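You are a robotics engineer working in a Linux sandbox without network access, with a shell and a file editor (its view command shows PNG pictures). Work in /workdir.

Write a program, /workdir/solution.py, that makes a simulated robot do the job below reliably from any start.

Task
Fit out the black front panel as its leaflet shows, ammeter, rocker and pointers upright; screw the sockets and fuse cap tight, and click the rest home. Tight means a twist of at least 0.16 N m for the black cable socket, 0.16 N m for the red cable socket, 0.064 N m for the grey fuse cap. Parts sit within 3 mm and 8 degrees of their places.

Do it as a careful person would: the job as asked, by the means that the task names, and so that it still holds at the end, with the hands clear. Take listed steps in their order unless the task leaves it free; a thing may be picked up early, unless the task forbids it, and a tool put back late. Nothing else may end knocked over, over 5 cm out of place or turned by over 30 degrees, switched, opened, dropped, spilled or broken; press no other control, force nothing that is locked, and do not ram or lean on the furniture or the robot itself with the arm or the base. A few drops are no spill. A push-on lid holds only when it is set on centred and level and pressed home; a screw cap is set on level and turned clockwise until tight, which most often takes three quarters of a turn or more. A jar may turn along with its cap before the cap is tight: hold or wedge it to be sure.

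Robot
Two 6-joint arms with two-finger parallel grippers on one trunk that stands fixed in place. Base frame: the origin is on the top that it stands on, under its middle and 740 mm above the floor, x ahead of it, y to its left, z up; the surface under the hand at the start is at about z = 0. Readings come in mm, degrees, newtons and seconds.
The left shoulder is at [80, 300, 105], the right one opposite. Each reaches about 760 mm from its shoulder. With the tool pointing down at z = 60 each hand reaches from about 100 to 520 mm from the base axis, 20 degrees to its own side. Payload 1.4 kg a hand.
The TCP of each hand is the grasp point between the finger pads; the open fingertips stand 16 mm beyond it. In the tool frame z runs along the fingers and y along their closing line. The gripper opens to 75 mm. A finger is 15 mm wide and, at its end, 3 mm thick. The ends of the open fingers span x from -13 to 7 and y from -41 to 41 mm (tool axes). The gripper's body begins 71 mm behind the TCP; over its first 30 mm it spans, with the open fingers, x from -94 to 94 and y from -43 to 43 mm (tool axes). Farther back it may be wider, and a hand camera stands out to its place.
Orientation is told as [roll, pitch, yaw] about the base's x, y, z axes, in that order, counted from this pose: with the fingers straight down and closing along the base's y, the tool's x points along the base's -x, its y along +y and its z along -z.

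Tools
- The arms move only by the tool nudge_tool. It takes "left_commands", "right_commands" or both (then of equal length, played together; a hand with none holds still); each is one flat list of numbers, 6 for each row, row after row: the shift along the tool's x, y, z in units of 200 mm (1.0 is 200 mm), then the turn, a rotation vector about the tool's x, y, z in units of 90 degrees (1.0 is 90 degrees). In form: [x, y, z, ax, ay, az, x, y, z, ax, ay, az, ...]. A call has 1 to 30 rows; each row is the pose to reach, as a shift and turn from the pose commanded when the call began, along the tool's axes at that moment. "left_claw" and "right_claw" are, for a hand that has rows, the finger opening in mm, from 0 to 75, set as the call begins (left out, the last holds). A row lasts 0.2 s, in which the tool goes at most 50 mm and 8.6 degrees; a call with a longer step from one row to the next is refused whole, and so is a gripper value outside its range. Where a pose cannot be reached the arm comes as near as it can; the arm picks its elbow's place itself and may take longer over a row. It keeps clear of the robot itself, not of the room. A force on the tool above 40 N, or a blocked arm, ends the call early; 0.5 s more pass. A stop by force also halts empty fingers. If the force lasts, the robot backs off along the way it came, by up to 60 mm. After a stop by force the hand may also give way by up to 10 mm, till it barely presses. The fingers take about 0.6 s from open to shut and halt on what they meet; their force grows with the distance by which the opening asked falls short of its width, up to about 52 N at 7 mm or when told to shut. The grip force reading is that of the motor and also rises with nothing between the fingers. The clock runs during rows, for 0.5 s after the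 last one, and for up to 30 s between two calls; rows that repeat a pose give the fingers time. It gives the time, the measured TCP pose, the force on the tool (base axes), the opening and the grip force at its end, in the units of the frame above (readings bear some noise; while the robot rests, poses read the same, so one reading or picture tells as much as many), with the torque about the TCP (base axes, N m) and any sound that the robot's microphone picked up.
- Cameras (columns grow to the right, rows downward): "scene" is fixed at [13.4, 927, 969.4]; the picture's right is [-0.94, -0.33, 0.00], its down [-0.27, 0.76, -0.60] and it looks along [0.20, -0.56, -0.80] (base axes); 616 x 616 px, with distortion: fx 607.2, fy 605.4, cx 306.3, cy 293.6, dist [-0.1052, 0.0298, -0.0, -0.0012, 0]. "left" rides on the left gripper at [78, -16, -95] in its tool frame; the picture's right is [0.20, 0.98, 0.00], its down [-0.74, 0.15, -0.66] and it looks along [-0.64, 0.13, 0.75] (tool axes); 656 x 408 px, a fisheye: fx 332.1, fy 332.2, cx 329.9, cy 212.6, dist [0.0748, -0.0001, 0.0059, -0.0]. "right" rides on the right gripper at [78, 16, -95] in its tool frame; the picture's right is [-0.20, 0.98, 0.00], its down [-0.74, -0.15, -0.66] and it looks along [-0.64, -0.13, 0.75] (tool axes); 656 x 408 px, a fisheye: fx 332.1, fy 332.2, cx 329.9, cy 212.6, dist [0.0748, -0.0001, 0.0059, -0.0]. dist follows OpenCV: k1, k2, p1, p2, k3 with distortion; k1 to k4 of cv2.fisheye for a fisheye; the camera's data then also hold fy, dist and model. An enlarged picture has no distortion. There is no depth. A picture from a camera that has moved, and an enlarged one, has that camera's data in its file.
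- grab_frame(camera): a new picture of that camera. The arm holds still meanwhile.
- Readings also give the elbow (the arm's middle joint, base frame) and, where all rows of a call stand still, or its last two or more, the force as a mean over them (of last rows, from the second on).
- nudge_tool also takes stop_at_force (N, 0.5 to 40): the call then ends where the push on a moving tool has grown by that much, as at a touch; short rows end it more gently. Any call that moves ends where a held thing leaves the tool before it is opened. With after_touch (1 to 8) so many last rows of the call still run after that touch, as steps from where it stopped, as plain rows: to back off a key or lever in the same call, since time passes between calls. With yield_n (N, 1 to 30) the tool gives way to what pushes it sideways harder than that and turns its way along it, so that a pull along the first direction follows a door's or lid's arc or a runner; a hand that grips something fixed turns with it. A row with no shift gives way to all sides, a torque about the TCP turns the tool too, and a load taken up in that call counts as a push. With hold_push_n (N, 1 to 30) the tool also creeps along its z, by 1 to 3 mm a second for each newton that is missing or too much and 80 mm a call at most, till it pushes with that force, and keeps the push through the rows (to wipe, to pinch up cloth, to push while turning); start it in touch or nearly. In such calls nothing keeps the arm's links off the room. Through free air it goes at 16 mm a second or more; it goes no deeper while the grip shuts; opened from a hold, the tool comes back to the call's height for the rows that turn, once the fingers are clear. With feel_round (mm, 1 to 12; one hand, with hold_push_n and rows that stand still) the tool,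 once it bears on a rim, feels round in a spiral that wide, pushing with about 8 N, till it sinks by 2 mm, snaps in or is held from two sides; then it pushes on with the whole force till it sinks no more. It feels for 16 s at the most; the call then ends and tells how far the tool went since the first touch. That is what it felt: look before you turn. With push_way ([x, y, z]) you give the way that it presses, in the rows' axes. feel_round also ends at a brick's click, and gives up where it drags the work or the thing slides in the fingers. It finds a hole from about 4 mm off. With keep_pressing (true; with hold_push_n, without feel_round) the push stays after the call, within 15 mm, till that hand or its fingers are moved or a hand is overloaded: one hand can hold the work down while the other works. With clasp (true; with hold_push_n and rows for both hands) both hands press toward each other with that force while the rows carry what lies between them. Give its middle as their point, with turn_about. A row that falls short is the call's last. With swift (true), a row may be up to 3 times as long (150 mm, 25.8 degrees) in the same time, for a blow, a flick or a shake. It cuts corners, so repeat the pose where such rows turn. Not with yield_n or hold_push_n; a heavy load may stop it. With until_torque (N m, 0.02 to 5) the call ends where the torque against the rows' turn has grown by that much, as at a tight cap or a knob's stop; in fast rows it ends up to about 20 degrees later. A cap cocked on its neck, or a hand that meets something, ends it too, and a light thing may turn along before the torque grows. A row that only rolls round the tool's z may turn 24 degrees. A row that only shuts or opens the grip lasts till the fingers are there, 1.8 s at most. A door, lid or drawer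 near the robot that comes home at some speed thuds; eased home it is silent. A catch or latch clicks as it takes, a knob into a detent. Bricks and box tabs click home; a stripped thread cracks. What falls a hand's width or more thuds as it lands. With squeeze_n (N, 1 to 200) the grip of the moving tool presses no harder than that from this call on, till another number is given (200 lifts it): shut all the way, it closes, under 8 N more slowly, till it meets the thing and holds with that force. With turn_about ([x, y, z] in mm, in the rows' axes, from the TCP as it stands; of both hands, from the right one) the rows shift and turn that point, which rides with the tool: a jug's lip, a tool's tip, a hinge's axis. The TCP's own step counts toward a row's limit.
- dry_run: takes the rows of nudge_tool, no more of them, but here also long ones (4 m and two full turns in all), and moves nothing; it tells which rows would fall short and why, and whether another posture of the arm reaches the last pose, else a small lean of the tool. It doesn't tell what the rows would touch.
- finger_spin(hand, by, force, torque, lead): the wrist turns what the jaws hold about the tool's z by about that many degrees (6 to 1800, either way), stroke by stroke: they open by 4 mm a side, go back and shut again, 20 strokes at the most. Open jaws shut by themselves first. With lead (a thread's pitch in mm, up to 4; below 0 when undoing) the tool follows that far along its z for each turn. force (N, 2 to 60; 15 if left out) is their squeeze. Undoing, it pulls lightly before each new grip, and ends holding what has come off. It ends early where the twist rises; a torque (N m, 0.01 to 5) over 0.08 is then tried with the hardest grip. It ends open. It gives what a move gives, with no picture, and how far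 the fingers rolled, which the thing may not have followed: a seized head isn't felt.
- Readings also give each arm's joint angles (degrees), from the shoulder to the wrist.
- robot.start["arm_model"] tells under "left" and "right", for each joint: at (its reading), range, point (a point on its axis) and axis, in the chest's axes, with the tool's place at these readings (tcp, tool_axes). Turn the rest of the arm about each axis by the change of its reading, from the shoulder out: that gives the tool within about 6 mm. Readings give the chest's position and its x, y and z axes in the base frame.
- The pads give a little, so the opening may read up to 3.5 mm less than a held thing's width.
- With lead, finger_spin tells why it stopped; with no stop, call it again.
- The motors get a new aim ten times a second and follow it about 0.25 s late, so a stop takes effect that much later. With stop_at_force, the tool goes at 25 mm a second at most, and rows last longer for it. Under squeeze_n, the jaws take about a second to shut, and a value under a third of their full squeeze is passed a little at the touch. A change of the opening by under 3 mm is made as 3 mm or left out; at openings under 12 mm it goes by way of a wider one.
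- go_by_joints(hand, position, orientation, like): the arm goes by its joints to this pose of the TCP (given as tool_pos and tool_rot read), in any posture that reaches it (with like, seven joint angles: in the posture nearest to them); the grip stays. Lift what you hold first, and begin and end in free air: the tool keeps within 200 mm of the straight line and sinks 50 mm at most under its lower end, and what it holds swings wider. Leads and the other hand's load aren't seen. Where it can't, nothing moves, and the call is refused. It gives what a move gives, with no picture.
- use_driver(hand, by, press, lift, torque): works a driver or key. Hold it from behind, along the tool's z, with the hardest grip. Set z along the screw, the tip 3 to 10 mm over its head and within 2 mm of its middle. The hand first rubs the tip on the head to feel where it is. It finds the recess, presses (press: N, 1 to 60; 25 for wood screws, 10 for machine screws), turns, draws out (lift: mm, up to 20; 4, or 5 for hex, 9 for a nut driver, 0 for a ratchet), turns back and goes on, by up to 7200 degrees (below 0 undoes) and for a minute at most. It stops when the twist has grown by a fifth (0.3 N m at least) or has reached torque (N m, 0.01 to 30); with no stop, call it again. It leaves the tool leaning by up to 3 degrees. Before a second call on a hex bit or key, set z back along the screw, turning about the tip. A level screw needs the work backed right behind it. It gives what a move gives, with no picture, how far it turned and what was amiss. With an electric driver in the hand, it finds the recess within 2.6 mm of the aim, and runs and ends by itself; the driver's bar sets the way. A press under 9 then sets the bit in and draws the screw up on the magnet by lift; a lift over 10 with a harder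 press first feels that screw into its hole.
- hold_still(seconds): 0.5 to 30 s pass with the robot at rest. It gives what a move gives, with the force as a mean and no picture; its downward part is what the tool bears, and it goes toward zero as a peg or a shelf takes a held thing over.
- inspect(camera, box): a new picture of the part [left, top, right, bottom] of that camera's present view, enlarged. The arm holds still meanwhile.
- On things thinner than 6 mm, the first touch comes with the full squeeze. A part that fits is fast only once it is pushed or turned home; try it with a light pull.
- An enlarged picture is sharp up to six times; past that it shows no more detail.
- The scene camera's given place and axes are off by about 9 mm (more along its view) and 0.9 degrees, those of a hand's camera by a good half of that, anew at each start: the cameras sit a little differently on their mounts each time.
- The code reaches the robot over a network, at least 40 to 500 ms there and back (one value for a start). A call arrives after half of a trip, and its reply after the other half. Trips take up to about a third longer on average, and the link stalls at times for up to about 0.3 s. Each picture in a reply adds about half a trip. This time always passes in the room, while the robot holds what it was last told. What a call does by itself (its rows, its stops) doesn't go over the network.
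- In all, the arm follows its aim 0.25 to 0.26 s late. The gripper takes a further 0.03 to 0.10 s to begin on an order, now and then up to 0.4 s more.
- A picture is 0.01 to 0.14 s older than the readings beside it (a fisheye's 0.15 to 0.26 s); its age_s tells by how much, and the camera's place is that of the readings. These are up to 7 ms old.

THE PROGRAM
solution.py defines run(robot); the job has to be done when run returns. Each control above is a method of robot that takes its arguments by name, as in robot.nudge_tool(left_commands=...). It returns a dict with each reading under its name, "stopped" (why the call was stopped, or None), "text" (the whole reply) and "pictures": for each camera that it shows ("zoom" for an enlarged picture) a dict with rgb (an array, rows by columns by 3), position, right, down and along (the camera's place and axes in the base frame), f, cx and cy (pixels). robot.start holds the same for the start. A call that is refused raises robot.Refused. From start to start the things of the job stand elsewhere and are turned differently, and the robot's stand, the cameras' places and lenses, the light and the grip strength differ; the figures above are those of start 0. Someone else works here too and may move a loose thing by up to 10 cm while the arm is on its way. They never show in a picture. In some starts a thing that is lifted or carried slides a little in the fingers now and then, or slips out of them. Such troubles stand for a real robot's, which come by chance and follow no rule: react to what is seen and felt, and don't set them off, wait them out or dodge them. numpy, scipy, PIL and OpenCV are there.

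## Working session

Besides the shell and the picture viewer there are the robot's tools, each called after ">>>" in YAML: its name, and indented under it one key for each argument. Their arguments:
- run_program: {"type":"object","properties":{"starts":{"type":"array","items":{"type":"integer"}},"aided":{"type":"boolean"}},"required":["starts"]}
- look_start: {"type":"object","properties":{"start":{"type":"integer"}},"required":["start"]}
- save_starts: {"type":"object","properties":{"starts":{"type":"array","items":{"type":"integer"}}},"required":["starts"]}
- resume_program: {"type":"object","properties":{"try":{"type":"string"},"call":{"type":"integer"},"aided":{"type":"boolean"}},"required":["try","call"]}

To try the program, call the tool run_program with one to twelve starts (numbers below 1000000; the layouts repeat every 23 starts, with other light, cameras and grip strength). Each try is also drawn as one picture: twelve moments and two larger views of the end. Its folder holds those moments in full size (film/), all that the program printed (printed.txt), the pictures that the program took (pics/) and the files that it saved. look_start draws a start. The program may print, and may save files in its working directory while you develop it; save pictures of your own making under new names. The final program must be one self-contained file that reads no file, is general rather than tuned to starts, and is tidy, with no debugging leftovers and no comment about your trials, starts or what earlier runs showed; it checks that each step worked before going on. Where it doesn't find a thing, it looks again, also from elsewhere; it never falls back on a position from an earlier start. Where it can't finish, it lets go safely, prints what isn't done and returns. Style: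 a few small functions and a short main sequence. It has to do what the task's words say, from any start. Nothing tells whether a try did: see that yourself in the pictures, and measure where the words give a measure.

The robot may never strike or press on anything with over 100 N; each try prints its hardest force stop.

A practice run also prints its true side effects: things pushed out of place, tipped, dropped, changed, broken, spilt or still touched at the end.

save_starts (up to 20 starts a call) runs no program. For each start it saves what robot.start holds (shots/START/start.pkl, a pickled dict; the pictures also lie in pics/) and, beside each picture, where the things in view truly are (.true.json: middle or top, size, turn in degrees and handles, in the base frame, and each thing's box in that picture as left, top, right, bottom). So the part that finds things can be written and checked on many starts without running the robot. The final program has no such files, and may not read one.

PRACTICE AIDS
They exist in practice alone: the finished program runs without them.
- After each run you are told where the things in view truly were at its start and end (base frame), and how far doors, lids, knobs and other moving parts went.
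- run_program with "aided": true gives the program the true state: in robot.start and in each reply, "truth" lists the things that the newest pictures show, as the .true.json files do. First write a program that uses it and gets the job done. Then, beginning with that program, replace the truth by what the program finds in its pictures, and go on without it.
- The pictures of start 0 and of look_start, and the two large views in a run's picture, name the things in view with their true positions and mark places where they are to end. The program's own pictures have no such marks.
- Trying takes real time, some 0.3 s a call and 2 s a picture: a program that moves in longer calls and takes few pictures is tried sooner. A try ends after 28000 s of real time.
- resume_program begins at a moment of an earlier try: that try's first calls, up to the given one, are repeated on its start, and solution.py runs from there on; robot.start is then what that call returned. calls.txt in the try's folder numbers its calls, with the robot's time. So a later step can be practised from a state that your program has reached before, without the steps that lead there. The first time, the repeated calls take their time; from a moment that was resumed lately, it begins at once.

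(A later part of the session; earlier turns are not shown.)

>>> run_program:
  starts: [276,278,279,280,281,282,283,284,285,286,287,288]

```text
start 276: the program ran to its end; ended at 1065 s after 573 calls; force stops 0; side effects: none; picture: runs/036_start276/film.png
truly, at the start (base frame, mm): panel fuse middle [250.0, 160.0, 19.0], turned 104.0 degrees; ammeter middle [388.0, 633.0, 18.0], turned -103.0 degrees; mains rocker middle [363.0, 223.0, 17.0], turned -92.0 degrees; green lamp lens middle [132.0, 339.0, 8.0], turned 52.0 degrees; yellow lamp lens middle [454.0, 132.0, 8.0], turned 40.0 degrees; black cable socket middle [409.0, 738.0, 17.0], turned -79.0 degrees; red cable socket middle [100.0, 463.0, 17.0], turned 90.0 degrees; grey fuse cap middle [166.0, 605.0, 10.0], turned -132.0 degrees; red pointer knob middle [278.0, 700.0, 11.0], turned -130.0 degrees; blue pointer knob middle [426.0, 283.0, 11.0], turned -34.0 degrees; red scrap tray middle [300.0, -340.0, 15.0], turned -90.0 degrees; red guard knob middle [220.0, -235.0, 9.0], turned 180.0 degrees; panel leaflet middle [568.0, 458.0, 133.0], turned -93.0 degrees; drive leaflet middle [579.0, -125.0, 133.0], turned -90.0 degrees; worn drive roller middle [410.0, 45.0, 6.0], turned -90.0 degrees; yellow roller knob middle [340.0, 45.0, 9.0], turned 180.0 degrees
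truly, at the end (base frame, mm): ammeter middle [393.0, 495.0, 46.0], turned -89.0 degrees; mains rocker middle [327.0, 388.0, 49.0], turned -90.0 degrees; green lamp lens middle [397.0, 428.0, 53.0], turned -69.0 degrees; yellow lamp lens middle [397.0, 386.0, 53.0], turned -54.0 degrees; black cable socket middle [250.0, 510.0, 51.0], turned 92.0 degrees; red cable socket middle [250.0, 390.0, 51.0], turned 9.0 degrees; grey fuse cap middle [250.0, 450.0, 68.0], turned -4.0 degrees; red pointer knob middle [323.0, 504.0, 63.0], turned -91.0 degrees; blue pointer knob middle [323.0, 446.0, 63.0], turned -91.0 degrees; red scrap tray middle [300.0, -340.0, 15.0], turned -90.0 degrees; red guard knob middle [220.0, -235.0, 9.0], turned 180.0 degrees; drive leaflet middle [579.0, -125.0, 133.0], turned -90.0 degrees; clear roller guard middle [215.0, -115.0, 6.0], turned -90.0 degrees; yellow roller knob middle [340.0, 45.0, 9.0], turned 180.0 degrees; new drive roller middle [250.0, 45.0, 6.0], turned -65.0 degrees; panel leaflet middle [568.0, 458.0, 133.0], turned -93.0 degrees
The panel is fitted out.

start 278: the program ran to its end; ended at 1122 s after 619 calls; force stops 0; side effects: none; picture: runs/036_start278/film.png
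truly, at the start (base frame, mm): panel fuse middle [161.0, 247.0, 19.0], turned -8.0 degrees; ammeter middle [459.0, 660.0, 18.0], turned -153.0 degrees; mains rocker middle [337.0, 152.0, 12.0], turned 53.0 degrees; green lamp lens middle [235.0, 505.0, 8.0], turned 95.0 degrees; yellow lamp lens middle [557.0, 190.0, 8.0], turned -82.0 degrees; black cable socket middle [306.0, 660.0, 17.0], turned 7.0 degrees; red cable socket middle [426.0, 265.0, 17.0], turned 126.0 degrees; grey fuse cap middle [181.0, 567.0, 10.0], turned -44.0 degrees; red pointer knob middle [356.0, 542.0, 11.0], turned 81.0 degrees; blue pointer knob middle [177.0, 397.0, 11.0], turned -151.0 degrees; red scrap tray middle [350.0, -390.0, 15.0], turned -90.0 degrees; red guard knob middle [270.0, -285.0, 9.0], turned 180.0 degrees; clear roller guard middle [265.0, -165.0, 6.0], turned -90.0 degrees; drive leaflet middle [629.0, -175.0, 133.0], turned -90.0 degrees; yellow roller knob middle [390.0, -5.0, 9.0], turned 180.0 degrees; worn drive roller middle [460.0, -5.0, 6.0], turned -90.0 degrees
truly, at the end (base frame, mm): ammeter middle [443.0, 445.0, 46.0], turned -90.0 degrees; mains rocker middle [377.0, 338.0, 49.0], turned -90.0 degrees; green lamp lens middle [447.0, 378.0, 53.0], turned 143.0 degrees; yellow lamp lens middle [447.0, 336.0, 53.0], turned 122.0 degrees; black cable socket middle [300.0, 460.0, 51.0], turned -8.0 degrees; red cable socket middle [300.0, 340.0, 51.0], turned 133.0 degrees; grey fuse cap middle [300.0, 400.0, 68.0], turned -6.0 degrees; red pointer knob middle [373.0, 454.0, 63.0], turned -90.0 degrees; blue pointer knob middle [373.0, 396.0, 63.0], turned -90.0 degrees; red scrap tray middle [350.0, -390.0, 15.0], turned -90.0 degrees; red guard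 knob middle [270.0, -285.0, 9.0], turned 180.0 degrees; clear roller guard middle [265.0, -165.0, 6.0], turned -90.0 degrees; drive leaflet middle [629.0, -175.0, 133.0], turned -90.0 degrees; yellow roller knob middle [390.0, -5.0, 9.0], turned 180.0 degrees; worn drive roller middle [460.0, -5.0, 6.0], turned -90.0 degrees; new drive roller middle [300.0, -5.0, 6.0], turned -65.0 degrees
Setback with the yellow lens: the hand is held up
The panel is fitted out.

start 279: the program ran to its end; ended at 1552 s after 755 calls; force stops 0; side effects: none; picture: runs/036_start279/film.png
truly, at the start (base frame, mm): panel fuse middle [580.0, 112.0, 19.0], turned 34.0 degrees; ammeter middle [462.0, 580.0, 18.0], turned -86.0 degrees; mains rocker middle [421.0, 135.0, 12.0], turned -70.0 degrees; green lamp lens middle [279.0, 269.0, 8.0], turned -17.0 degrees; yellow lamp lens middle [480.0, 248.0, 8.0], turned 104.0 degrees; black cable socket middle [213.0, 524.0, 17.0], turned 174.0 degrees; red cable socket middle [241.0, 183.0, 17.0], turned -133.0 degrees; grey fuse cap middle [231.0, 300.0, 10.0], turned 86.0 degrees; red pointer knob middle [394.0, 612.0, 11.0], turned 16.0 degrees; blue pointer knob middle [344.0, 175.0, 11.0], turned -94.0 degrees; red scrap tray middle [350.0, -390.0, 15.0], turned -90.0 degrees; red guard knob middle [270.0, -285.0, 9.0], turned 180.0 degrees; clear roller guard middle [265.0, -165.0, 6.0], turned -90.0 degrees; panel leaflet middle [618.0, 372.0, 133.0], turned -92.0 degrees; drive leaflet middle [629.0, -175.0, 133.0], turned -90.0 degrees; yellow roller knob middle [390.0, -5.0, 9.0], turned 180.0 degrees
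truly, at the end (base frame, mm): ammeter middle [443.0, 445.0, 46.0], turned -91.0 degrees; mains rocker middle [377.0, 338.0, 49.0], turned -91.0 degrees; green lamp lens middle [447.0, 378.0, 53.0], turned -55.0 degrees; yellow lamp lens middle [447.0, 336.0, 53.0], turned -116.0 degrees; black cable socket middle [300.0, 460.0, 51.0], turned -117.0 degrees; red cable socket middle [300.0, 340.0, 51.0], turned -93.0 degrees; grey fuse cap middle [300.0, 400.0, 68.0], turned -104.0 degrees; red pointer knob middle [373.0, 454.0, 63.0], turned -90.0 degrees; blue pointer knob middle [373.0, 396.0, 63.0], turned -90.0 degrees; red scrap tray middle [350.0, -390.0, 15.0], turned -90.0 degrees; red guard knob middle [270.0, -285.0, 9.0], turned 180.0 degrees; clear roller guard middle [265.0, -165.0, 6.0], turned -90.0 degrees; drive leaflet middle [629.0, -175.0, 133.0], turned -90.0 degrees; yellow roller knob middle [390.0, -5.0, 9.0], turned 180.0 degrees; worn drive roller middle [460.0, -5.0, 6.0], turned -90.0 degrees; panel leaflet middle [618.0, 372.0, 133.0], turned -92.0 degrees
Setback with the green lens: it did not go in
Setback with the green lens: it did not go in
Setback with the green lens: it did not go in
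Setback with the fuse: it did not go in
Setback with the blue knob: it did not go in
The panel is fitted out.

start 280: the program ran to its end; ended at 1017 s after 564 calls; force stops 0; side effects: none; picture: runs/036_start280/film.png
truly, at the start (base frame, mm): panel fuse middle [508.0, 76.0, 19.0], turned 142.0 degrees; ammeter middle [391.0, 502.0, 18.0], turned -99.0 degrees; mains rocker middle [425.0, 218.0, 17.0], turned 105.0 degrees; green lamp lens middle [572.0, 80.0, 8.0], turned 132.0 degrees; yellow lamp lens middle [425.0, 81.0, 8.0], turned 38.0 degrees; black cable socket middle [445.0, 615.0, 17.0], turned 146.0 degrees; red cable socket middle [252.0, 122.0, 17.0], turned 89.0 degrees; grey fuse cap middle [198.0, 365.0, 10.0], turned -109.0 degrees; red pointer knob middle [231.0, 499.0, 11.0], turned -20.0 degrees; blue pointer knob middle [237.0, 200.0, 11.0], turned 25.0 degrees; red guard knob middle [270.0, -335.0, 9.0], turned 180.0 degrees; red scrap tray middle [350.0, -440.0, 15.0], turned -90.0 degrees; clear roller guard middle [265.0, -215.0, 6.0], turned -90.0 degrees; drive leaflet middle [629.0, -225.0, 133.0], turned -90.0 degrees; yellow roller knob middle [390.0, -55.0, 9.0], turned 180.0 degrees; worn drive roller middle [460.0, -55.0, 6.0], turned -90.0 degrees
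truly, at the end (base frame, mm): ammeter middle [443.0, 395.0, 46.0], turned -90.0 degrees; mains rocker middle [377.0, 288.0, 49.0], turned -91.0 degrees; green lamp lens middle [447.0, 328.0, 53.0], turned -80.0 degrees; yellow lamp lens middle [447.0, 286.0, 53.0], turned -54.0 degrees; black cable socket middle [300.0, 410.0, 51.0], turned -154.0 degrees; red cable socket middle [300.0, 290.0, 51.0], turned 177.0 degrees; grey fuse cap middle [300.0, 350.0, 68.0], turned -26.0 degrees; red pointer knob middle [373.0, 404.0, 63.0], turned -90.0 degrees; blue pointer knob middle [373.0, 346.0, 63.0], turned -89.0 degrees; red guard knob middle [270.0, -335.0, 9.0], turned 180.0 degrees; red scrap tray middle [350.0, -440.0, 15.0], turned -90.0 degrees; clear roller guard middle [265.0, -215.0, 6.0], turned -90.0 degrees; drive leaflet middle [629.0, -225.0, 133.0], turned -90.0 degrees; yellow roller knob middle [390.0, -55.0, 9.0], turned 180.0 degrees; worn drive roller middle [460.0, -55.0, 6.0], turned -90.0 degrees; new drive roller middle [300.0, -55.0, 6.0], turned -65.0 degrees
The panel is fitted out.

start 281: the program ran to its end; ended at 1140 s after 602 calls; force stops 0; side effects: none; picture: runs/036_start281/film.png
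truly, at the start (base frame, mm): panel fuse middle [220.0, 99.0, 19.0], turned -127.0 degrees; ammeter middle [411.0, 520.0, 18.0], turned -119.0 degrees; mains rocker middle [412.0, 22.0, 12.0], turned 61.0 degrees; green lamp lens middle [384.0, 215.0, 8.0], turned -121.0 degrees; yellow lamp lens middle [256.0, 199.0, 8.0], turned 88.0 degrees; black cable socket middle [150.0, 494.0, 17.0], turned 100.0 degrees; red cable socket middle [215.0, 257.0, 17.0], turned -114.0 degrees; grey fuse cap middle [269.0, 556.0, 10.0], turned 68.0 degrees; red pointer knob middle [218.0, 344.0, 11.0], turned -173.0 degrees; blue pointer knob middle [416.0, 114.0, 11.0], turned 34.0 degrees; red guard knob middle [270.0, -335.0, 9.0], turned 180.0 degrees; red scrap tray middle [350.0, -440.0, 15.0], turned -90.0 degrees; clear roller guard middle [265.0, -215.0, 6.0], turned -90.0 degrees; panel leaflet middle [620.0, 352.0, 133.0], turned -90.0 degrees; drive leaflet middle [629.0, -225.0, 133.0], turned -90.0 degrees; yellow roller knob middle [390.0, -55.0, 9.0], turned 180.0 degrees
truly, at the end (base frame, mm): ammeter middle [443.0, 395.0, 46.0], turned -90.0 degrees; mains rocker middle [377.0, 288.0, 49.0], turned -91.0 degrees; green lamp lens middle [447.0, 328.0, 53.0], turned -24.0 degrees; yellow lamp lens middle [447.0, 286.0, 53.0], turned -81.0 degrees; black cable socket middle [300.0, 410.0, 51.0], turned -26.0 degrees; red cable socket middle [300.0, 290.0, 51.0], turned 170.0 degrees; grey fuse cap middle [300.0, 350.0, 68.0], turned 127.0 degrees; red pointer knob middle [373.0, 404.0, 63.0], turned -90.0 degrees; blue pointer knob middle [373.0, 346.0, 63.0], turned -89.0 degrees; red guard knob middle [270.0, -335.0, 9.0], turned 180.0 degrees; red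 scrap tray middle [350.0, -440.0, 15.0], turned -90.0 degrees; clear roller guard middle [265.0, -215.0, 6.0], turned -90.0 degrees; drive leaflet middle [629.0, -225.0, 133.0], turned -90.0 degrees; yellow roller knob middle [390.0, -55.0, 9.0], turned 180.0 degrees; worn drive roller middle [460.0, -55.0, 6.0], turned -90.0 degrees; new drive roller middle [300.0, -55.0, 6.0], turned -65.0 degrees
Setback with the green lens: the hand is held up
The panel is fitted out.

start 282: the program ran to its end; ended at 1214 s after 588 calls; force stops 0; side effects: none; picture: runs/036_start282/film.png
truly, at the start (base frame, mm): panel fuse middle [423.0, 182.0, 19.0], turned 101.0 degrees; ammeter middle [413.0, 582.0, 18.0], turned -57.0 degrees; mains rocker middle [460.0, 133.0, 12.0], turned 96.0 degrees; green lamp lens middle [170.0, 205.0, 8.0], turned 74.0 degrees; yellow lamp lens middle [327.0, 118.0, 8.0], turned -8.0 degrees; black cable socket middle [273.0, 544.0, 17.0], turned 150.0 degrees; red cable socket middle [295.0, 191.0, 17.0], turned -76.0 degrees; grey fuse cap middle [396.0, 657.0, 10.0], turned 169.0 degrees; red pointer knob middle [442.0, 662.0, 11.0], turned -91.0 degrees; blue pointer knob middle [172.0, 365.0, 11.0], turned -169.0 degrees; red scrap tray middle [350.0, -390.0, 15.0], turned -90.0 degrees; red guard knob middle [270.0, -285.0, 9.0], turned 180.0 degrees; clear roller guard middle [265.0, -165.0, 6.0], turned -90.0 degrees; drive leaflet middle [629.0, -175.0, 133.0], turned -90.0 degrees; yellow roller knob middle [390.0, -5.0, 9.0], turned 180.0 degrees; worn drive roller middle [460.0, -5.0, 6.0], turned -90.0 degrees
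truly, at the end (base frame, mm): ammeter middle [443.0, 445.0, 46.0], turned -90.0 degrees; mains rocker middle [377.0, 338.0, 49.0], turned -90.0 degrees; green lamp lens middle [447.0, 378.0, 53.0], turned -110.0 degrees; yellow lamp lens middle [447.0, 336.0, 53.0], turned -90.0 degrees; black cable socket middle [300.0, 460.0, 51.0], turned -46.0 degrees; red cable socket middle [300.0, 340.0, 51.0], turned 134.0 degrees; grey fuse cap middle [300.0, 400.0, 68.0], turned -127.0 degrees; red pointer knob middle [373.0, 454.0, 63.0], turned -91.0 degrees; blue pointer knob middle [373.0, 396.0, 63.0], turned -92.0 degrees; red scrap tray middle [350.0, -390.0, 15.0], turned -90.0 degrees; red guard knob middle [270.0, -285.0, 9.0], turned 180.0 degrees; clear roller guard middle [265.0, -165.0, 6.0], turned -90.0 degrees; drive leaflet middle [629.0, -175.0, 133.0], turned -90.0 degrees; yellow roller knob middle [390.0, -5.0, 9.0], turned 180.0 degrees; panel leaflet middle [618.0, 377.0, 133.0], turned -91.0 degrees; worn drive roller middle [460.0, -5.0, 6.0], turned -90.0 degrees
Setback with the red knob: the hand is held up
Setback with the red knob: the hand is held up
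Setback with the red knob: the hand is held up
The panel is fitted out.

start 283: the program ran to its end; ended at 1245 s after 677 calls; force stops 0; side effects: none; picture: runs/036_start283/film.png
truly, at the start (base frame, mm): panel fuse middle [226.0, 513.0, 19.0], turned 150.0 degrees; ammeter middle [433.0, 569.0, 18.0], turned -131.0 degrees; mains rocker middle [463.0, 222.0, 12.0], turned 102.0 degrees; green lamp lens middle [183.0, 288.0, 8.0], turned -118.0 degrees; yellow lamp lens middle [291.0, 137.0, 8.0], turned -170.0 degrees; black cable socket middle [270.0, 563.0, 17.0], turned -55.0 degrees; red cable socket middle [246.0, 263.0, 17.0], turned 176.0 degrees; red pointer knob middle [315.0, 636.0, 11.0], turned -130.0 degrees; blue pointer knob middle [349.0, 164.0, 11.0], turned -49.0 degrees; red scrap tray middle [350.0, -390.0, 15.0], turned -90.0 degrees; red guard knob middle [270.0, -285.0, 9.0], turned 180.0 degrees; clear roller guard middle [265.0, -165.0, 6.0], turned -90.0 degrees; drive leaflet middle [629.0, -175.0, 133.0], turned -90.0 degrees; yellow roller knob middle [390.0, -5.0, 9.0], turned 180.0 degrees; worn drive roller middle [460.0, -5.0, 6.0], turned -90.0 degrees; new drive roller middle [300.0, -5.0, 6.0], turned -65.0 degrees
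truly, at the end (base frame, mm): ammeter middle [443.0, 445.0, 46.0], turned -90.0 degrees; mains rocker middle [377.0, 338.0, 49.0], turned -90.0 degrees; green lamp lens middle [447.0, 378.0, 53.0], turned -174.0 degrees; yellow lamp lens middle [447.0, 336.0, 53.0], turned -97.0 degrees; black cable socket middle [300.0, 460.0, 51.0], turned 64.0 degrees; red cable socket middle [300.0, 340.0, 51.0], turned -32.0 degrees; grey fuse cap middle [300.0, 400.0, 68.0], turned -158.0 degrees; red pointer knob middle [373.0, 454.0, 63.0], turned -90.0 degrees; blue pointer knob middle [373.0, 396.0, 63.0], turned -90.0 degrees; red scrap tray middle [350.0, -390.0, 15.0], turned -90.0 degrees; red guard knob middle [270.0, -285.0, 9.0], turned 180.0 degrees; clear roller guard middle [265.0, -165.0, 6.0], turned -90.0 degrees; drive leaflet middle [629.0, -175.0, 133.0], turned -90.0 degrees; yellow roller knob middle [390.0, -5.0, 9.0], turned 180.0 degrees; worn drive roller middle [460.0, -5.0, 6.0], turned -90.0 degrees; panel leaflet middle [613.0, 382.0, 133.0], turned -91.0 degrees
Setback with the ammeter: it is not where it was
Setback with the red socket: stopped in row 4 (left hand): the held thing left the tool; the commanded pose is now the measured one
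The panel is fitted out.

start 284: the program ran to its end; ended at 1342 s after 679 calls; force stops 1, the hardest at 40 N; side effects: none; picture: runs/036_start284/film.png
truly, at the start (base frame, mm): panel fuse middle [458.0, 63.0, 19.0], turned 156.0 degrees; ammeter middle [315.0, 441.0, 18.0], turned -176.0 degrees; mains rocker middle [380.0, -15.0, 12.0], turned -166.0 degrees; green lamp lens middle [178.0, 100.0, 8.0], turned 131.0 degrees; yellow lamp lens middle [367.0, 167.0, 8.0], turned 161.0 degrees; black cable socket middle [217.0, 256.0, 17.0], turned 36.0 degrees; red cable socket middle [595.0, 26.0, 17.0], turned -66.0 degrees; grey fuse cap middle [213.0, 394.0, 10.0], turned -83.0 degrees; red pointer knob middle [213.0, 481.0, 11.0], turned 169.0 degrees; blue pointer knob middle [503.0, 13.0, 11.0], turned -162.0 degrees; clear roller guard middle [265.0, -265.0, 6.0], turned -90.0 degrees; red guard knob middle [270.0, -385.0, 9.0], turned 180.0 degrees; yellow roller knob middle [390.0, -105.0, 9.0], turned 180.0 degrees; drive leaflet middle [629.0, -275.0, 133.0], turned -90.0 degrees; red scrap tray middle [350.0, -490.0, 15.0], turned -90.0 degrees; worn drive roller middle [460.0, -105.0, 6.0], turned -90.0 degrees
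truly, at the end (base frame, mm): ammeter middle [443.0, 345.0, 46.0], turned -90.0 degrees; mains rocker middle [377.0, 238.0, 49.0], turned -91.0 degrees; green lamp lens middle [447.0, 278.0, 53.0], turned 84.0 degrees; yellow lamp lens middle [447.0, 236.0, 53.0], turned -69.0 degrees; black cable socket middle [300.0, 360.0, 51.0], turned 59.0 degrees; red cable socket middle [300.0, 240.0, 51.0], turned -160.0 degrees; grey fuse cap middle [300.0, 300.0, 68.0], turned 111.0 degrees; red pointer knob middle [373.0, 354.0, 63.0], turned -91.0 degrees; blue pointer knob middle [373.0, 296.0, 63.0], turned -90.0 degrees; clear roller guard middle [265.0, -265.0, 6.0], turned -90.0 degrees; red guard knob middle [270.0, -385.0, 9.0], turned 180.0 degrees; yellow roller knob middle [390.0, -105.0, 9.0], turned 180.0 degrees; drive leaflet middle [629.0, -275.0, 133.0], turned -90.0 degrees; red scrap tray middle [350.0, -490.0, 15.0], turned -90.0 degrees; worn drive roller middle [460.0, -105.0, 6.0], turned -90.0 degrees; new drive roller middle [300.0, -105.0, 6.0], turned -65.0 degrees
Setback with the green lens: it did not go in
Setback with the yellow lens: stopped in row 3 (left hand): the force on the tool passed its limit at 40 N (the readings are from after the stop); the commanded pose is now the measured one
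Setback with the yellow lens: the hand is held up
Setback with the yellow lens: the hand is held up
The panel is fitted out.

start 285: the program ran to its end; ended at 1322 s after 600 calls; force stops 0; side effects: none; picture: runs/036_start285/film.png
truly, at the start (base frame, mm): panel fuse middle [256.0, 136.0, 19.0], turned -143.0 degrees; ammeter middle [375.0, 604.0, 18.0], turned 145.0 degrees; mains rocker middle [489.0, 187.0, 12.0], turned 78.0 degrees; green lamp lens middle [378.0, 154.0, 8.0], turned 94.0 degrees; yellow lamp lens middle [330.0, 174.0, 8.0], turned 59.0 degrees; black cable socket middle [229.0, 659.0, 17.0], turned -80.0 degrees; red cable socket middle [418.0, 232.0, 17.0], turned -118.0 degrees; grey fuse cap middle [110.0, 664.0, 10.0], turned 85.0 degrees; red pointer knob middle [120.0, 447.0, 11.0], turned -129.0 degrees; blue pointer knob middle [327.0, 319.0, 11.0], turned 88.0 degrees; red scrap tray middle [300.0, -340.0, 15.0], turned -90.0 degrees; red guard knob middle [220.0, -235.0, 9.0], turned 180.0 degrees; panel leaflet middle [579.0, 465.0, 133.0], turned -90.0 degrees; drive leaflet middle [579.0, -125.0, 133.0], turned -90.0 degrees; worn drive roller middle [410.0, 45.0, 6.0], turned -90.0 degrees; yellow roller knob middle [340.0, 45.0, 9.0], turned 180.0 degrees
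truly, at the end (base frame, mm): ammeter middle [393.0, 495.0, 46.0], turned -90.0 degrees; mains rocker middle [327.0, 388.0, 49.0], turned -89.0 degrees; green lamp lens middle [397.0, 428.0, 53.0], turned 122.0 degrees; yellow lamp lens middle [397.0, 386.0, 53.0], turned -81.0 degrees; black cable socket middle [250.0, 510.0, 51.0], turned 83.0 degrees; red cable socket middle [250.0, 390.0, 51.0], turned -174.0 degrees; grey fuse cap middle [250.0, 450.0, 68.0], turned -161.0 degrees; red pointer knob middle [323.0, 504.0, 63.0], turned -91.0 degrees; blue pointer knob middle [323.0, 446.0, 63.0], turned -89.0 degrees; red scrap tray middle [300.0, -340.0, 15.0], turned -90.0 degrees; red guard knob middle [220.0, -235.0, 9.0], turned 180.0 degrees; drive leaflet middle [579.0, -125.0, 133.0], turned -90.0 degrees; clear roller guard middle [215.0, -115.0, 6.0], turned -90.0 degrees; yellow roller knob middle [340.0, 45.0, 9.0], turned 180.0 degrees; new drive roller middle [250.0, 45.0, 6.0], turned -65.0 degrees; worn drive roller middle [410.0, 45.0, 6.0], turned -90.0 degrees
Setback with the green lens: it did not go in
Setback with the green lens: it did not go in
The panel is fitted out.

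start 286: the program ran to its end; ended at 1328 s after 570 calls; force stops 0; side effects: none; picture: runs/036_start286/film.png
truly, at the start (base frame, mm): panel fuse middle [235.0, 288.0, 19.0], turned 71.0 degrees; ammeter middle [437.0, 456.0, 18.0], turned 142.0 degrees; mains rocker middle [465.0, 89.0, 12.0], turned 31.0 degrees; green lamp lens middle [588.0, 80.0, 8.0], turned -167.0 degrees; yellow lamp lens middle [373.0, 173.0, 8.0], turned -27.0 degrees; black cable socket middle [357.0, 490.0, 17.0], turned -139.0 degrees; red cable socket middle [91.0, 86.0, 17.0], turned -171.0 degrees; grey fuse cap middle [146.0, 440.0, 10.0], turned 58.0 degrees; red pointer knob middle [159.0, 510.0, 11.0], turned 25.0 degrees; clear roller guard middle [265.0, -265.0, 6.0], turned -90.0 degrees; red guard knob middle [270.0, -385.0, 9.0], turned 180.0 degrees; panel leaflet middle [619.0, 348.0, 133.0], turned -89.0 degrees; yellow roller knob middle [390.0, -105.0, 9.0], turned 180.0 degrees; drive leaflet middle [629.0, -275.0, 133.0], turned -90.0 degrees; red scrap tray middle [350.0, -490.0, 15.0], turned -90.0 degrees; worn drive roller middle [460.0, -105.0, 6.0], turned -90.0 degrees
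truly, at the end (base frame, mm): ammeter middle [443.0, 345.0, 46.0], turned -91.0 degrees; mains rocker middle [377.0, 238.0, 49.0], turned -89.0 degrees; green lamp lens middle [447.0, 278.0, 53.0], turned 24.0 degrees; yellow lamp lens middle [447.0, 236.0, 53.0], turned -111.0 degrees; black cable socket middle [300.0, 360.0, 51.0], turned -46.0 degrees; red cable socket middle [300.0, 240.0, 51.0], turned 170.0 degrees; grey fuse cap middle [300.0, 300.0, 68.0], turned -113.0 degrees; red pointer knob middle [373.0, 354.0, 63.0], turned -91.0 degrees; blue pointer knob middle [373.0, 296.0, 63.0], turned -88.0 degrees; clear roller guard middle [265.0, -265.0, 6.0], turned -90.0 degrees; red guard knob middle [270.0, -385.0, 9.0], turned 180.0 degrees; yellow roller knob middle [390.0, -105.0, 9.0], turned 180.0 degrees; drive leaflet middle [629.0, -275.0, 133.0], turned -90.0 degrees; red scrap tray middle [350.0, -490.0, 15.0], turned -90.0 degrees; worn drive roller middle [460.0, -105.0, 6.0], turned -90.0 degrees; new drive roller middle [300.0, -105.0, 6.0], turned -65.0 degrees
Setback with the ammeter: stopped in row 5 (left hand): the held thing left the tool; the commanded pose is now the measured one
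The panel is fitted out.

start 287: the program ran to its end; ended at 1287 s after 692 calls; force stops 0; side effects: none; picture: runs/036_start287/film.png
truly, at the start (base frame, mm): panel fuse middle [460.0, 171.0, 19.0], turned -82.0 degrees; ammeter middle [406.0, 647.0, 18.0], turned -41.0 degrees; mains rocker middle [521.0, 185.0, 17.0], turned -88.0 degrees; green lamp lens middle [336.0, 251.0, 8.0], turned 156.0 degrees; yellow lamp lens middle [385.0, 322.0, 8.0], turned -18.0 degrees; black cable socket middle [147.0, 468.0, 17.0], turned -29.0 degrees; red cable socket middle [256.0, 271.0, 17.0], turned 0.0 degrees; grey fuse cap middle [498.0, 662.0, 10.0], turned -161.0 degrees; red pointer knob middle [225.0, 361.0, 11.0], turned 110.0 degrees; blue pointer knob middle [486.0, 229.0, 11.0], turned -79.0 degrees; red scrap tray middle [350.0, -340.0, 15.0], turned -90.0 degrees; red guard knob middle [270.0, -235.0, 9.0], turned 180.0 degrees; clear roller guard middle [265.0, -115.0, 6.0], turned -90.0 degrees; yellow roller knob middle [390.0, 45.0, 9.0], turned 180.0 degrees; panel leaflet middle [629.0, 465.0, 133.0], turned -90.0 degrees; worn drive roller middle [460.0, 45.0, 6.0], turned -90.0 degrees
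truly, at the end (base frame, mm): ammeter middle [443.0, 495.0, 46.0], turned -90.0 degrees; mains rocker middle [377.0, 388.0, 49.0], turned -90.0 degrees; green lamp lens middle [447.0, 428.0, 53.0], turned 135.0 degrees; yellow lamp lens middle [447.0, 386.0, 53.0], turned 75.0 degrees; black cable socket middle [300.0, 510.0, 51.0], turned -171.0 degrees; red cable socket middle [300.0, 390.0, 51.0], turned -41.0 degrees; grey fuse cap middle [300.0, 450.0, 68.0], turned -114.0 degrees; red pointer knob middle [373.0, 504.0, 63.0], turned -92.0 degrees; blue pointer knob middle [373.0, 446.0, 63.0], turned -90.0 degrees; red scrap tray middle [350.0, -340.0, 15.0], turned -90.0 degrees; red guard knob middle [270.0, -235.0, 9.0], turned 180.0 degrees; clear roller guard middle [265.0, -115.0, 6.0], turned -90.0 degrees; drive leaflet middle [629.0, -125.0, 133.0], turned -90.0 degrees; yellow roller knob middle [390.0, 45.0, 9.0], turned 180.0 degrees; worn drive roller middle [460.0, 45.0, 6.0], turned -90.0 degrees; panel leaflet middle [629.0, 465.0, 133.0], turned -90.0 degrees
Setback with the yellow lens: the hand is held up
Setback with the yellow lens: the hand is held up
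Setback with the yellow lens: the hand is held up
Setback with the yellow lens: the hand is held up
Setback with the yellow lens: the hand is held up
Setback with the yellow lens: the hand is held up
Setback with the yellow lens: the hand is held up
Setback with the yellow lens: the hand is held up
Setback with the yellow lens: the hand is held up
Setback with the fuse cap: the hand is held up
Setback with the blue knob: it did not go in
The panel is fitted out.

start 288: the program ran to its end; ended at 1192 s after 623 calls; force stops 0; side effects: none; picture: runs/036_start288/film.png
truly, at the start (base frame, mm): panel fuse middle [487.0, 524.0, 19.0], turned 47.0 degrees; ammeter middle [455.0, 608.0, 18.0], turned -50.0 degrees; mains rocker middle [508.0, 102.0, 12.0], turned -163.0 degrees; green lamp lens middle [226.0, 260.0, 8.0], turned 166.0 degrees; yellow lamp lens middle [290.0, 119.0, 8.0], turned -161.0 degrees; black cable socket middle [194.0, 343.0, 17.0], turned -135.0 degrees; red cable socket middle [491.0, 166.0, 17.0], turned 121.0 degrees; grey fuse cap middle [249.0, 660.0, 10.0], turned -123.0 degrees; red pointer knob middle [372.0, 611.0, 11.0], turned 29.0 degrees; blue pointer knob middle [132.0, 184.0, 11.0], turned -106.0 degrees; red scrap tray middle [350.0, -390.0, 15.0], turned -90.0 degrees; red guard knob middle [270.0, -285.0, 9.0], turned 180.0 degrees; clear roller guard middle [265.0, -165.0, 6.0], turned -90.0 degrees; drive leaflet middle [629.0, -175.0, 133.0], turned -90.0 degrees; yellow roller knob middle [390.0, -5.0, 9.0], turned 180.0 degrees; worn drive roller middle [460.0, -5.0, 6.0], turned -90.0 degrees
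truly, at the end (base frame, mm): ammeter middle [443.0, 445.0, 46.0], turned -90.0 degrees; mains rocker middle [377.0, 338.0, 49.0], turned -91.0 degrees; green lamp lens middle [447.0, 378.0, 53.0], turned 96.0 degrees; yellow lamp lens middle [447.0, 336.0, 53.0], turned 89.0 degrees; black cable socket middle [300.0, 460.0, 51.0], turned -74.0 degrees; red cable socket middle [300.0, 340.0, 51.0], turned -149.0 degrees; grey fuse cap middle [300.0, 400.0, 68.0], turned 133.0 degrees; red pointer knob middle [373.0, 454.0, 63.0], turned -90.0 degrees; blue pointer knob middle [373.0, 396.0, 63.0], turned -95.0 degrees; red scrap tray middle [350.0, -390.0, 15.0], turned -90.0 degrees; red guard knob middle [270.0, -285.0, 9.0], turned 180.0 degrees; clear roller guard middle [265.0, -165.0, 6.0], turned -90.0 degrees; drive leaflet middle [629.0, -175.0, 133.0], turned -90.0 degrees; yellow roller knob middle [390.0, -5.0, 9.0], turned 180.0 degrees; worn drive roller middle [460.0, -5.0, 6.0], turned -90.0 degrees; new drive roller middle [300.0, -5.0, 6.0], turned -65.0 degrees
Setback with the rocker: it is not fast
The panel is fitted out.
```

View /workdir/runs/036_start287/film.png

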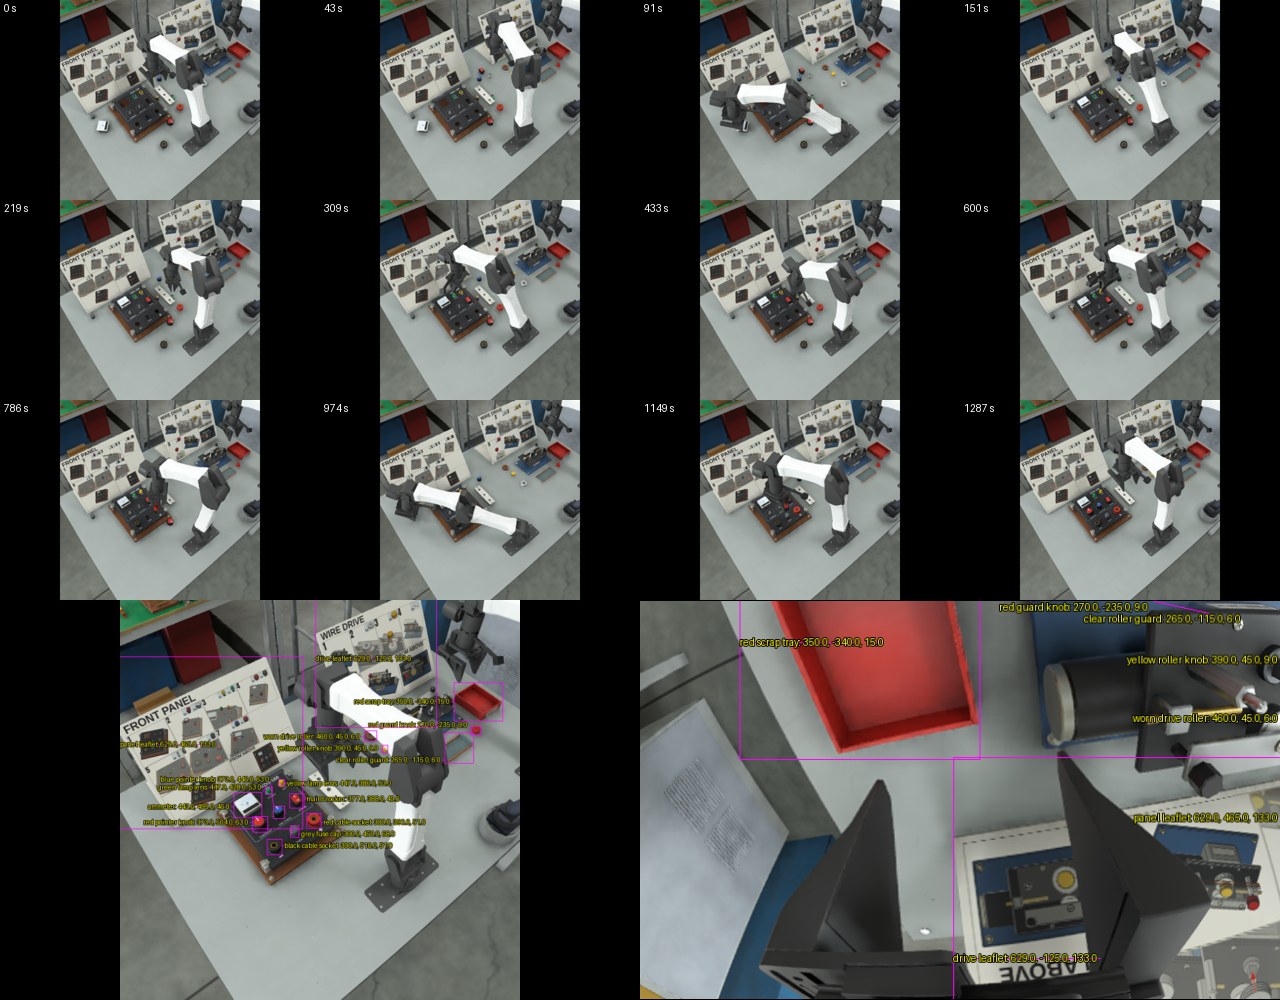

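```bash
cd /workdir && ls runs/036_start287 && ls runs/036_start287/pics | wc -l && sed -n 1,5p runs/036_start287/calls.txt && cat dev/plan.py
```

```text
calls.txt
film
film.png
pics
printed.txt
solution.py
208
1 3.2 s nudge_tool
2 3.2 s grab_frame
3 6.7 s nudge_tool
4 6.7 s grab_frame
5 10.5 s nudge_tool
# ---------------------------------------------------------------- room for the hand

PAD = 12.0  # the point of the pads that takes a part lies this far beyond the TCP


def skin(*solids, step):
    """Points all over the faces of convex solids."""
    points = [weights @ solid[face] for solid in solids for face in ConvexHull(solid).simplices
              for n in [int(np.ptp(solid[face], axis=0).max() / step) + 1]
              for weights in [np.array([(i, j, n - i - j) for i in range(n + 1)
                                        for j in range(n + 1 - i)]) / n]]
    points = np.vstack(points)
    return points[np.unique((points / step * 1.5).round(), axis=0, return_index=True)[1]]


FINGER_SKIN = np.vstack([FINGERS[1].corners] + [
    skin(points, step=step) for (_, points), step in zip(FINGERS[1].solids, (3, 6, 9, 12))])
BODY_SKIN = skin(block(112, 92, -135, -68, -42), block(36, 40, -122, -84, 78, -17),
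                 block(60, 30, -130, -95, 35, -17), step=14)
WRIST_SKIN = skin(block(150, 76, -40, 92, 40), step=25)


def hand_points(T, q, opening):
    """Points all over the hand; those away from the fingertips are lowered, for a margin."""
    finger = FINGER_SKIN + (0, opening / 2, 0)
    hand = np.vstack([finger, finger * (1, -1, 1), BODY_SKIN])
    hand = apply(T, hand) - np.outer(ramp(hand[:, 2], 0, -50), (0, 0, 5))
    return np.vstack([hand, apply(links(q)[3], WRIST_SKIN)])


class Relief:
    """The heights of all that stands on the table, save one part, tightly and with room to spare."""

    CORNER = np.array([-200, -300])

    def __init__(self, bench, part):
        self.offsets = bench.arm.errors[:6]
        things = [(FIXTURE, bench.panel), (STAND, bench.arm.stand)]
        things += [(p.shape, bench.seat(p)) for p in PARTS if p not in bench.loose]
        things += [(p.shape, pose) for p, pose in bench.places.items() if p is not part]
        solids = [apply(pose, points) for shape, pose in things for _, points in shape.solids]
        cells = np.moveaxis(np.mgrid[:1100, :1300, :1], 0, -1)[:, :, 0] + (*self.CORNER, 0)
        heights = np.float32(leaflet_heights(cells, bench.panel, bench.leaflet))
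        self.tight = cv2.dilate(self.add(heights, solids), np.ones((3, 3)))
        clutter = [lathe((40, 0), (40, 18)) + place for place in bench.things]
        self.roomy = cv2.dilate(self.add(heights, clutter), np.ones((13, 13)))

    def add(self, heights, solids):
        drawn = np.zeros_like(heights)
        for points in sorted(solids, key=lambda points: points[:, 2].max()):
            outline = cv2.convexHull(np.int32(points[:, 1::-1] - self.CORNER[::-1] + 0.5))
            cv2.fillConvexPoly(drawn, outline, points[:, 2].max())
        return np.maximum(heights, drawn, out=heights)

    def cells(self, points):
        return tuple(np.clip(points[:, :2] - self.CORNER + 0.5, 0, 1099).astype(int).T)

    def cost(self, T, opening):
        """How awkward a tool pose is; infinite where the hand cannot be."""
        q = joints_for(T)
        slack, room = slack_of(q - self.offsets), own_room(q - self.offsets, opening)
        if slack < 2.5 or room < -2:
            return np.inf
        points = hand_points(T, q, opening)
        cells = self.cells(points)
        if (points[:, 2] - self.tight[cells]).min() < 0.5:
            return np.inf
        crowded = np.mean(points[:, 2] < self.roomy[cells] + 3)
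        return 30 * crowded ** 0.5 + max(16 - room, 0) ** 2 / 30 + 15 / slack + 25 / (q[2] - 14)

    def clear_spots(self, panel):
        """The four roomiest places on the panel's part of the table, in easy reach."""
        spots = np.array([apply(panel, (x, y, -PANEL_TOP))
                          for x in range(-280, 111, 15) for y in range(-300, 201, 15)])
        out = norm(spots[:, :2] - FOOT[:2], axis=1)
        spots = spots[(spots[:, 0] > 100) & (out > 180) & (out < 400) & (norm(spots, axis=1) > 190)]
        room = cv2.distanceTransform(np.uint8(self.roomy == 0), cv2.DIST_L2, 3)[self.cells(spots)]
        for _ in range(4):
            spot, most = spots[room.argmax()], room.max()
            room[norm(spots - spot, axis=1) < 70] = 0
            if most > 24:
                yield spot


# ---------------------------------------------------------------- choosing the way of a part


@dataclass(eq=False)
class Grasp:
    tool: np.ndarray     # the tool's pose on the table
    held: np.ndarray     # the part's pose in the tool, once the fingers have squared it
    opening: float
    cost: float


def hover(T):
    return shift(z=20) @ T @ shift(z=-25)


def hold(height, spin=0, lean=0):
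    """A part's pose in the tool, with the pads on its axis at a height."""
    return inv(downward((0, 0, height), spin, lean) @ shift(z=-PAD))


def lean_of(held):
    """How far a held part's foot points toward the camera's side."""
    return heading(-held[[2, 0], 2])


def swung(held, angle):
    """A hold after the part has swung between the pads."""
    return shift(z=PAD) @ turn(y=angle) @ shift(z=-PAD) @ held


def tipped(angle, tilt):
    """A tilt that lifts the side that lies in the direction of an angle."""
    return turn(z=angle) @ turn(y=-tilt) @ turn(z=-angle)


def folding(part, wall, held):
    """The tool's poses that put a slim part's foot under the panel's edge, rise and end on the panel's side."""
    lean, length = lean_of(held), apply(inv(held), (0, 0, PAD))[2]
    tilt = max(lean - 88, -12)
    out, drop = length * np.sin(np.radians(lean - tilt)), length * np.cos(np.radians(lean - tilt))
    low, high = min(20 + drop, 45), max(length + 14, 42)
    stages = ((out + 10, low, tilt), (out - 7.5, low, tilt), (0.7 * out, high, 0),
              (7, high - 1, 3 * (part.widths[0] - 12)))
    return [wall @ downward((out, 0, up), 0, tilt) @ shift(z=-PAD) for out, up, tilt in stages]


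class Plan:
    """The ways to take one part and bring it home, among all that stands on the table."""

    def __init__(self, bench, part):
        self.arm, self.part, self.panel, self.seat = bench.arm, part, bench.panel, bench.seat(part)
        self.relief, self.known = Relief(bench, part), {}
        self.skin = skin(*(points for _, points in part.shape.solids), step=3)
        self.spots = list(self.relief.clear_spots(bench.panel))

    def once(self, work, T):
        """The result of some work for a pose, kept for poses that differ only by a symmetry."""
        key = work, (T[:3, 2 * (not self.part.mark):].round(2) + 0).tobytes()
            self.known[key] = work(T)

    def grasps(self, pose, leans, place, skew=0, up=0, roll=0.3):
        """The grasps of the part at a pose by a place on it, leaning from that place's z by given angles.

        With skew the fingers come turned and straighten the part; up takes it that much higher;
        roll limits the slope of their closing line."""
        part, pad = self.part, (pose @ place)[:3, 3]
        skewed = shift(*pad) @ turn(z=skew) @ shift(*-pad) @ pose
        for spin in range(0, 360, 90 if part.square or place[2, 2] < 0.5 else 15):
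            for lean in leans if abs((pose @ place @ turn(z=spin))[2, 1]) < roll else ():
                tool = shift(z=up) @ skewed @ place @ inv(hold(0, spin, lean))
                if tool[2, 2] < -0.62:
                    cost, opening = self.room(tool, pose)
                    if cost < np.inf:
                        cost += 0.3 * abs(skew) + 1.5 * up + 7 * np.arccos(min(-tool[2, 2], 1)) + 15 * abs(tool[2, 1])
                        yield Grasp(tool, inv(tool) @ skewed, opening, cost)

    def room(self, tool, pose):
        """The cost and the opening with which the fingers can get round the part at a pose."""
        x, y, z = apply(inv(tool) @ pose, self.skin).T
        between = (z < 17) & (x < 9) & (x > 0.88 * z - 21)
        width = 2 * abs(y[between]).max(initial=0)
        if width > 70 or z[between].min(initial=16) > 10:
            return np.inf, 0
        best = np.inf, 0
        for spare in (4, 8, 14):
            opening = min(width + spare, 75)
            cost = self.relief.cost(tool, opening) + 24 / spare
            if cost == np.inf:
                break
            best = min(best, (cost, opening))
        return best if best[0] < np.inf and self.relief.cost(hover(tool), best[1]) < np.inf else (np.inf, 0)

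    def dock(self, held):
        """The cost of the best way to bring the part home in a hold, and its pose there."""
        part, ways = self.part, []
        for yaw in range(0, 1 if part.mark else 360, 15):
            pose = self.seat @ turn(z=yaw)
            ways.append((max(self.relief.cost(shift(z=up) @ pose @ inv(held), max(part.widths) + 8)
                             for up in (3, part.travel + 10)), pose))
        return min(ways, key=lambda way: way[0])

    def wall(self, held):
        """The cost and the frame of the best place on the panel's sides for swinging the part down."""
        walls = [self.panel @ upright(x, 95 * side, 90 * side, -PANEL_TOP)
                 for side in (1, -1) for x in range(-60, 61, 30)]
        ways = [(max(self.relief.cost(T, 12) for T in folding(self.part, wall, held)[:3]), wall)
                for wall in walls]
        return min(ways, key=lambda way: way[0])

    def askew(self, held):
        return abs(lean_of(held)) > self.part.lean + 8

    def onward(self, held):
        """The cost of going home from a hold without setting the part down."""
        part = self.part
        off = norm(apply(inv(held), (0, 0, PAD)) - (0, 0, part.grip))
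        if off > (5.5 if part.slim else 7) or abs(held[1, 2]) > 0.2:
            return np.inf
        if not self.askew(held):
            return self.dock(held)[0]
        if part.slim and 0 < lean_of(held) < 103:
            return self.wall(held)[0] + self.once(self.onward, hold(part.grip))
        return np.inf

    def direct(self, pose):
        """The cost and the grasp of each way to fit the part from a pose without setting it down."""
        part = self.part
        leans = range(-part.lean, 1 + (95 if part.slim else part.lean), 5)
        return [(grasp.cost + self.once(self.onward, grasp.held), grasp)
                for grasp in self.grasps(pose, leans, shift(z=part.grip))]

    def prospect(self, pose):
        """The cost still to come for the part lying at a pose."""
        costs = [cost for cost, _ in self.direct(pose)]
        if pose[2, 2] < 0.9 and not self.part.slim:
            grasps = self.grasps(pose, range(-55, 56, 5), shift(z=self.part.grip))
            costs += [20 + grasp.cost for grasp in grasps]
        return min([90, *costs])

    def stopover(self, held):
        """The cost of the best way to set the part down, the tool's pose there and the part's."""
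        part, ways = self.part, [(np.inf, None, None)]
        side = max(max(tilt) for tilt in part.rests if max(tilt) < 180)

        def landed(spot, yaw, tilt):
            T = downward((0, 0, 0), heading(spot - FOOT) + yaw, tilt) @ held
            return shift(*spot[:2] - part.middle(T)[:2], -apply(T, part.shape.corners)[:, 2].min()) @ T

        for rest in (0, side, -side):
            tilt = wrap(lean_of(held) - rest) if abs(held[1, 2]) < 0.7 else 0
            short = np.sign(tilt) * np.clip(abs(tilt) - 33, 0, 12)  # it tips the rest of the way
            for spot, yaw in product(self.spots, range(-120, 121, 30)) if abs(tilt) < 62 else ():
                tool = landed(spot, yaw, tilt - short) @ inv(held)
                cost = self.relief.cost(shift(z=5) @ tool, max(part.widths) + 14) + abs(tilt) / 12 + abs(short) / 3
                cost += 30 * (part.slim and not rest)
                if cost < min(way[0] for way in ways):
                    pose = landed(spot, yaw, tilt)
                    outlook = part.resting(*spot[:2], *plain_rest(part, pose, abs(rest)))
                    ways.append((cost + 5 + self.once(self.prospect, outlook), tool, pose))
        return min(ways, key=lambda way: way[0])

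    def detours(self, pose, cramped=False):
        """The cost and the grasp of each way to take the part from a pose and set it down elsewhere."""
        part, lying = self.part, pose[2, 2] < 0.9
        middle = shift(z=part.height / 2)
        places = [(0, shift(z=part.grip)), (6, middle)]
        if lying and part.slim:
            places += [(10, shift(z=4)), (8, middle @ turn(x=90))]
        skews = (0, -15, 15, -30, 30, -45, 45) if part.square or lying else (0,)
        ups = (0, 4, 8) if part.square or not lying else (0, 2, 4) if cramped else (0,)
        ways = [(extra + grasp.cost, grasp) for (extra, place), skew, up in product(places, skews, ups)
                for grasp in self.grasps(pose, range(-180, 180, 5 if skew == up == 0 else 10), place, skew, up,
                                         0.55 if cramped else 0.3)]
        whole = ((cost + self.once(self.stopover, grasp.held)[0], grasp)
                 for cost, grasp in sorted(ways, key=lambda way: way[0]))
        return list(islice((way for way in whole if way[0] < np.inf), 100))

    def choose(self, pose, doubt):
        """The best grasp of the part at a pose, if there is one; doubt stirs the ranking, for a new try."""
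        stir, ways = np.random.default_rng(doubt), []
        for limit, more in ((22, self.direct), (55, self.detours), (np.inf, lambda T: self.detours(T, True))):
            ways = sorted(ways + more(pose), key=lambda way: way[0] + 2 * doubt * stir.random())
            for cost, grasp in ways:
                if cost < limit and self.arm.can_reach(grasp.opening, hover(grasp.tool), grasp.tool):
                    note("plan", cost, grasp.cost, "lean", lean_of(grasp.held), "tilt", np.degrees(np.arcsin(-grasp.tool[2, 0])), "pad", apply(inv(grasp.held), (0, 0, PAD)), "open", grasp.opening, "direct" if self.onward(grasp.held) < np.inf else "detour")
                    return grasp
        return None

    def dip(self, home, held, wish):
        """The direction near a wished one, in the part's frame, in which its foot is tipped up."""
        part, rim = self.part, shift(z=self.part.travel) @ home
        return min(range(45, 360, 90) if part.square else range(0, 360, 30),
                   key=lambda angle: abs(wrap(angle - wish)) / 30 + self.relief.cost(
                       rim @ tipped(angle, part.dip) @ inv(held), max(part.widths)))

    def press(self, doubt):
        """The pose of the shut fingers on top of the part in its seat; doubt passes over the best."""
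        top = apply(self.seat, (0, 0, self.part.height))
        poses = [downward(top, heading(top - FOOT) + yaw, lean) @ shift(-1.2 - np.clip(lean / 2, -4, 4), 0, -16)
                 for lean in (0, 5, 10, 15, 20, 25, -10) for yaw in (0, 45, -45, 90, -90)]
        poses.sort(key=lambda T: 8 * np.arccos(min(-T[2, 2], 1)) + self.relief.cost(shift(z=20) @ T, 0)
                   + 20 / max(slack_of(joints_for(pushing(T, top, (0, 0, -35)))), 0.1))
        return next((T for T in poses[doubt:] if self.arm.can_reach(0, T, pushing(T, top, (0, 0, -35)))), poses[0])

    def arc(self, opening):
        """The tool's poses, clockwise, through the widest turn that it can give the part in its seat."""
        pad = apply(self.seat, (0, 0, self.part.grip + 2))
        poses = [downward(pad, heading(pad - FOOT) - yaw) @ shift(z=-PAD) for yaw in range(-112, 113, 8)]
        arcs = groupby(poses, lambda T: self.relief.cost(T, opening) < np.inf and self.arm.can_reach(opening, T))
        return max((list(arc) for free, arc in arcs if free), key=len, default=poses[-5:])


def plain_rest(part, pose, tilt):
    """The yaw, in steps of 15 degrees, and the tilt of a resting pose like the given one."""
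    if tilt == 0:
        return 15 * round(heading(pose[:, 0]) / 15) % 90 * part.square, (0, 0)
    tilt = (tilt, 0) if part.square and abs(pose[2, 1]) > 0.7 else (0, tilt)
    return 15 * round((heading(pose[:, 2]) - heading(turn(*tilt)[:, 2])) / 15) % 360, tilt
```

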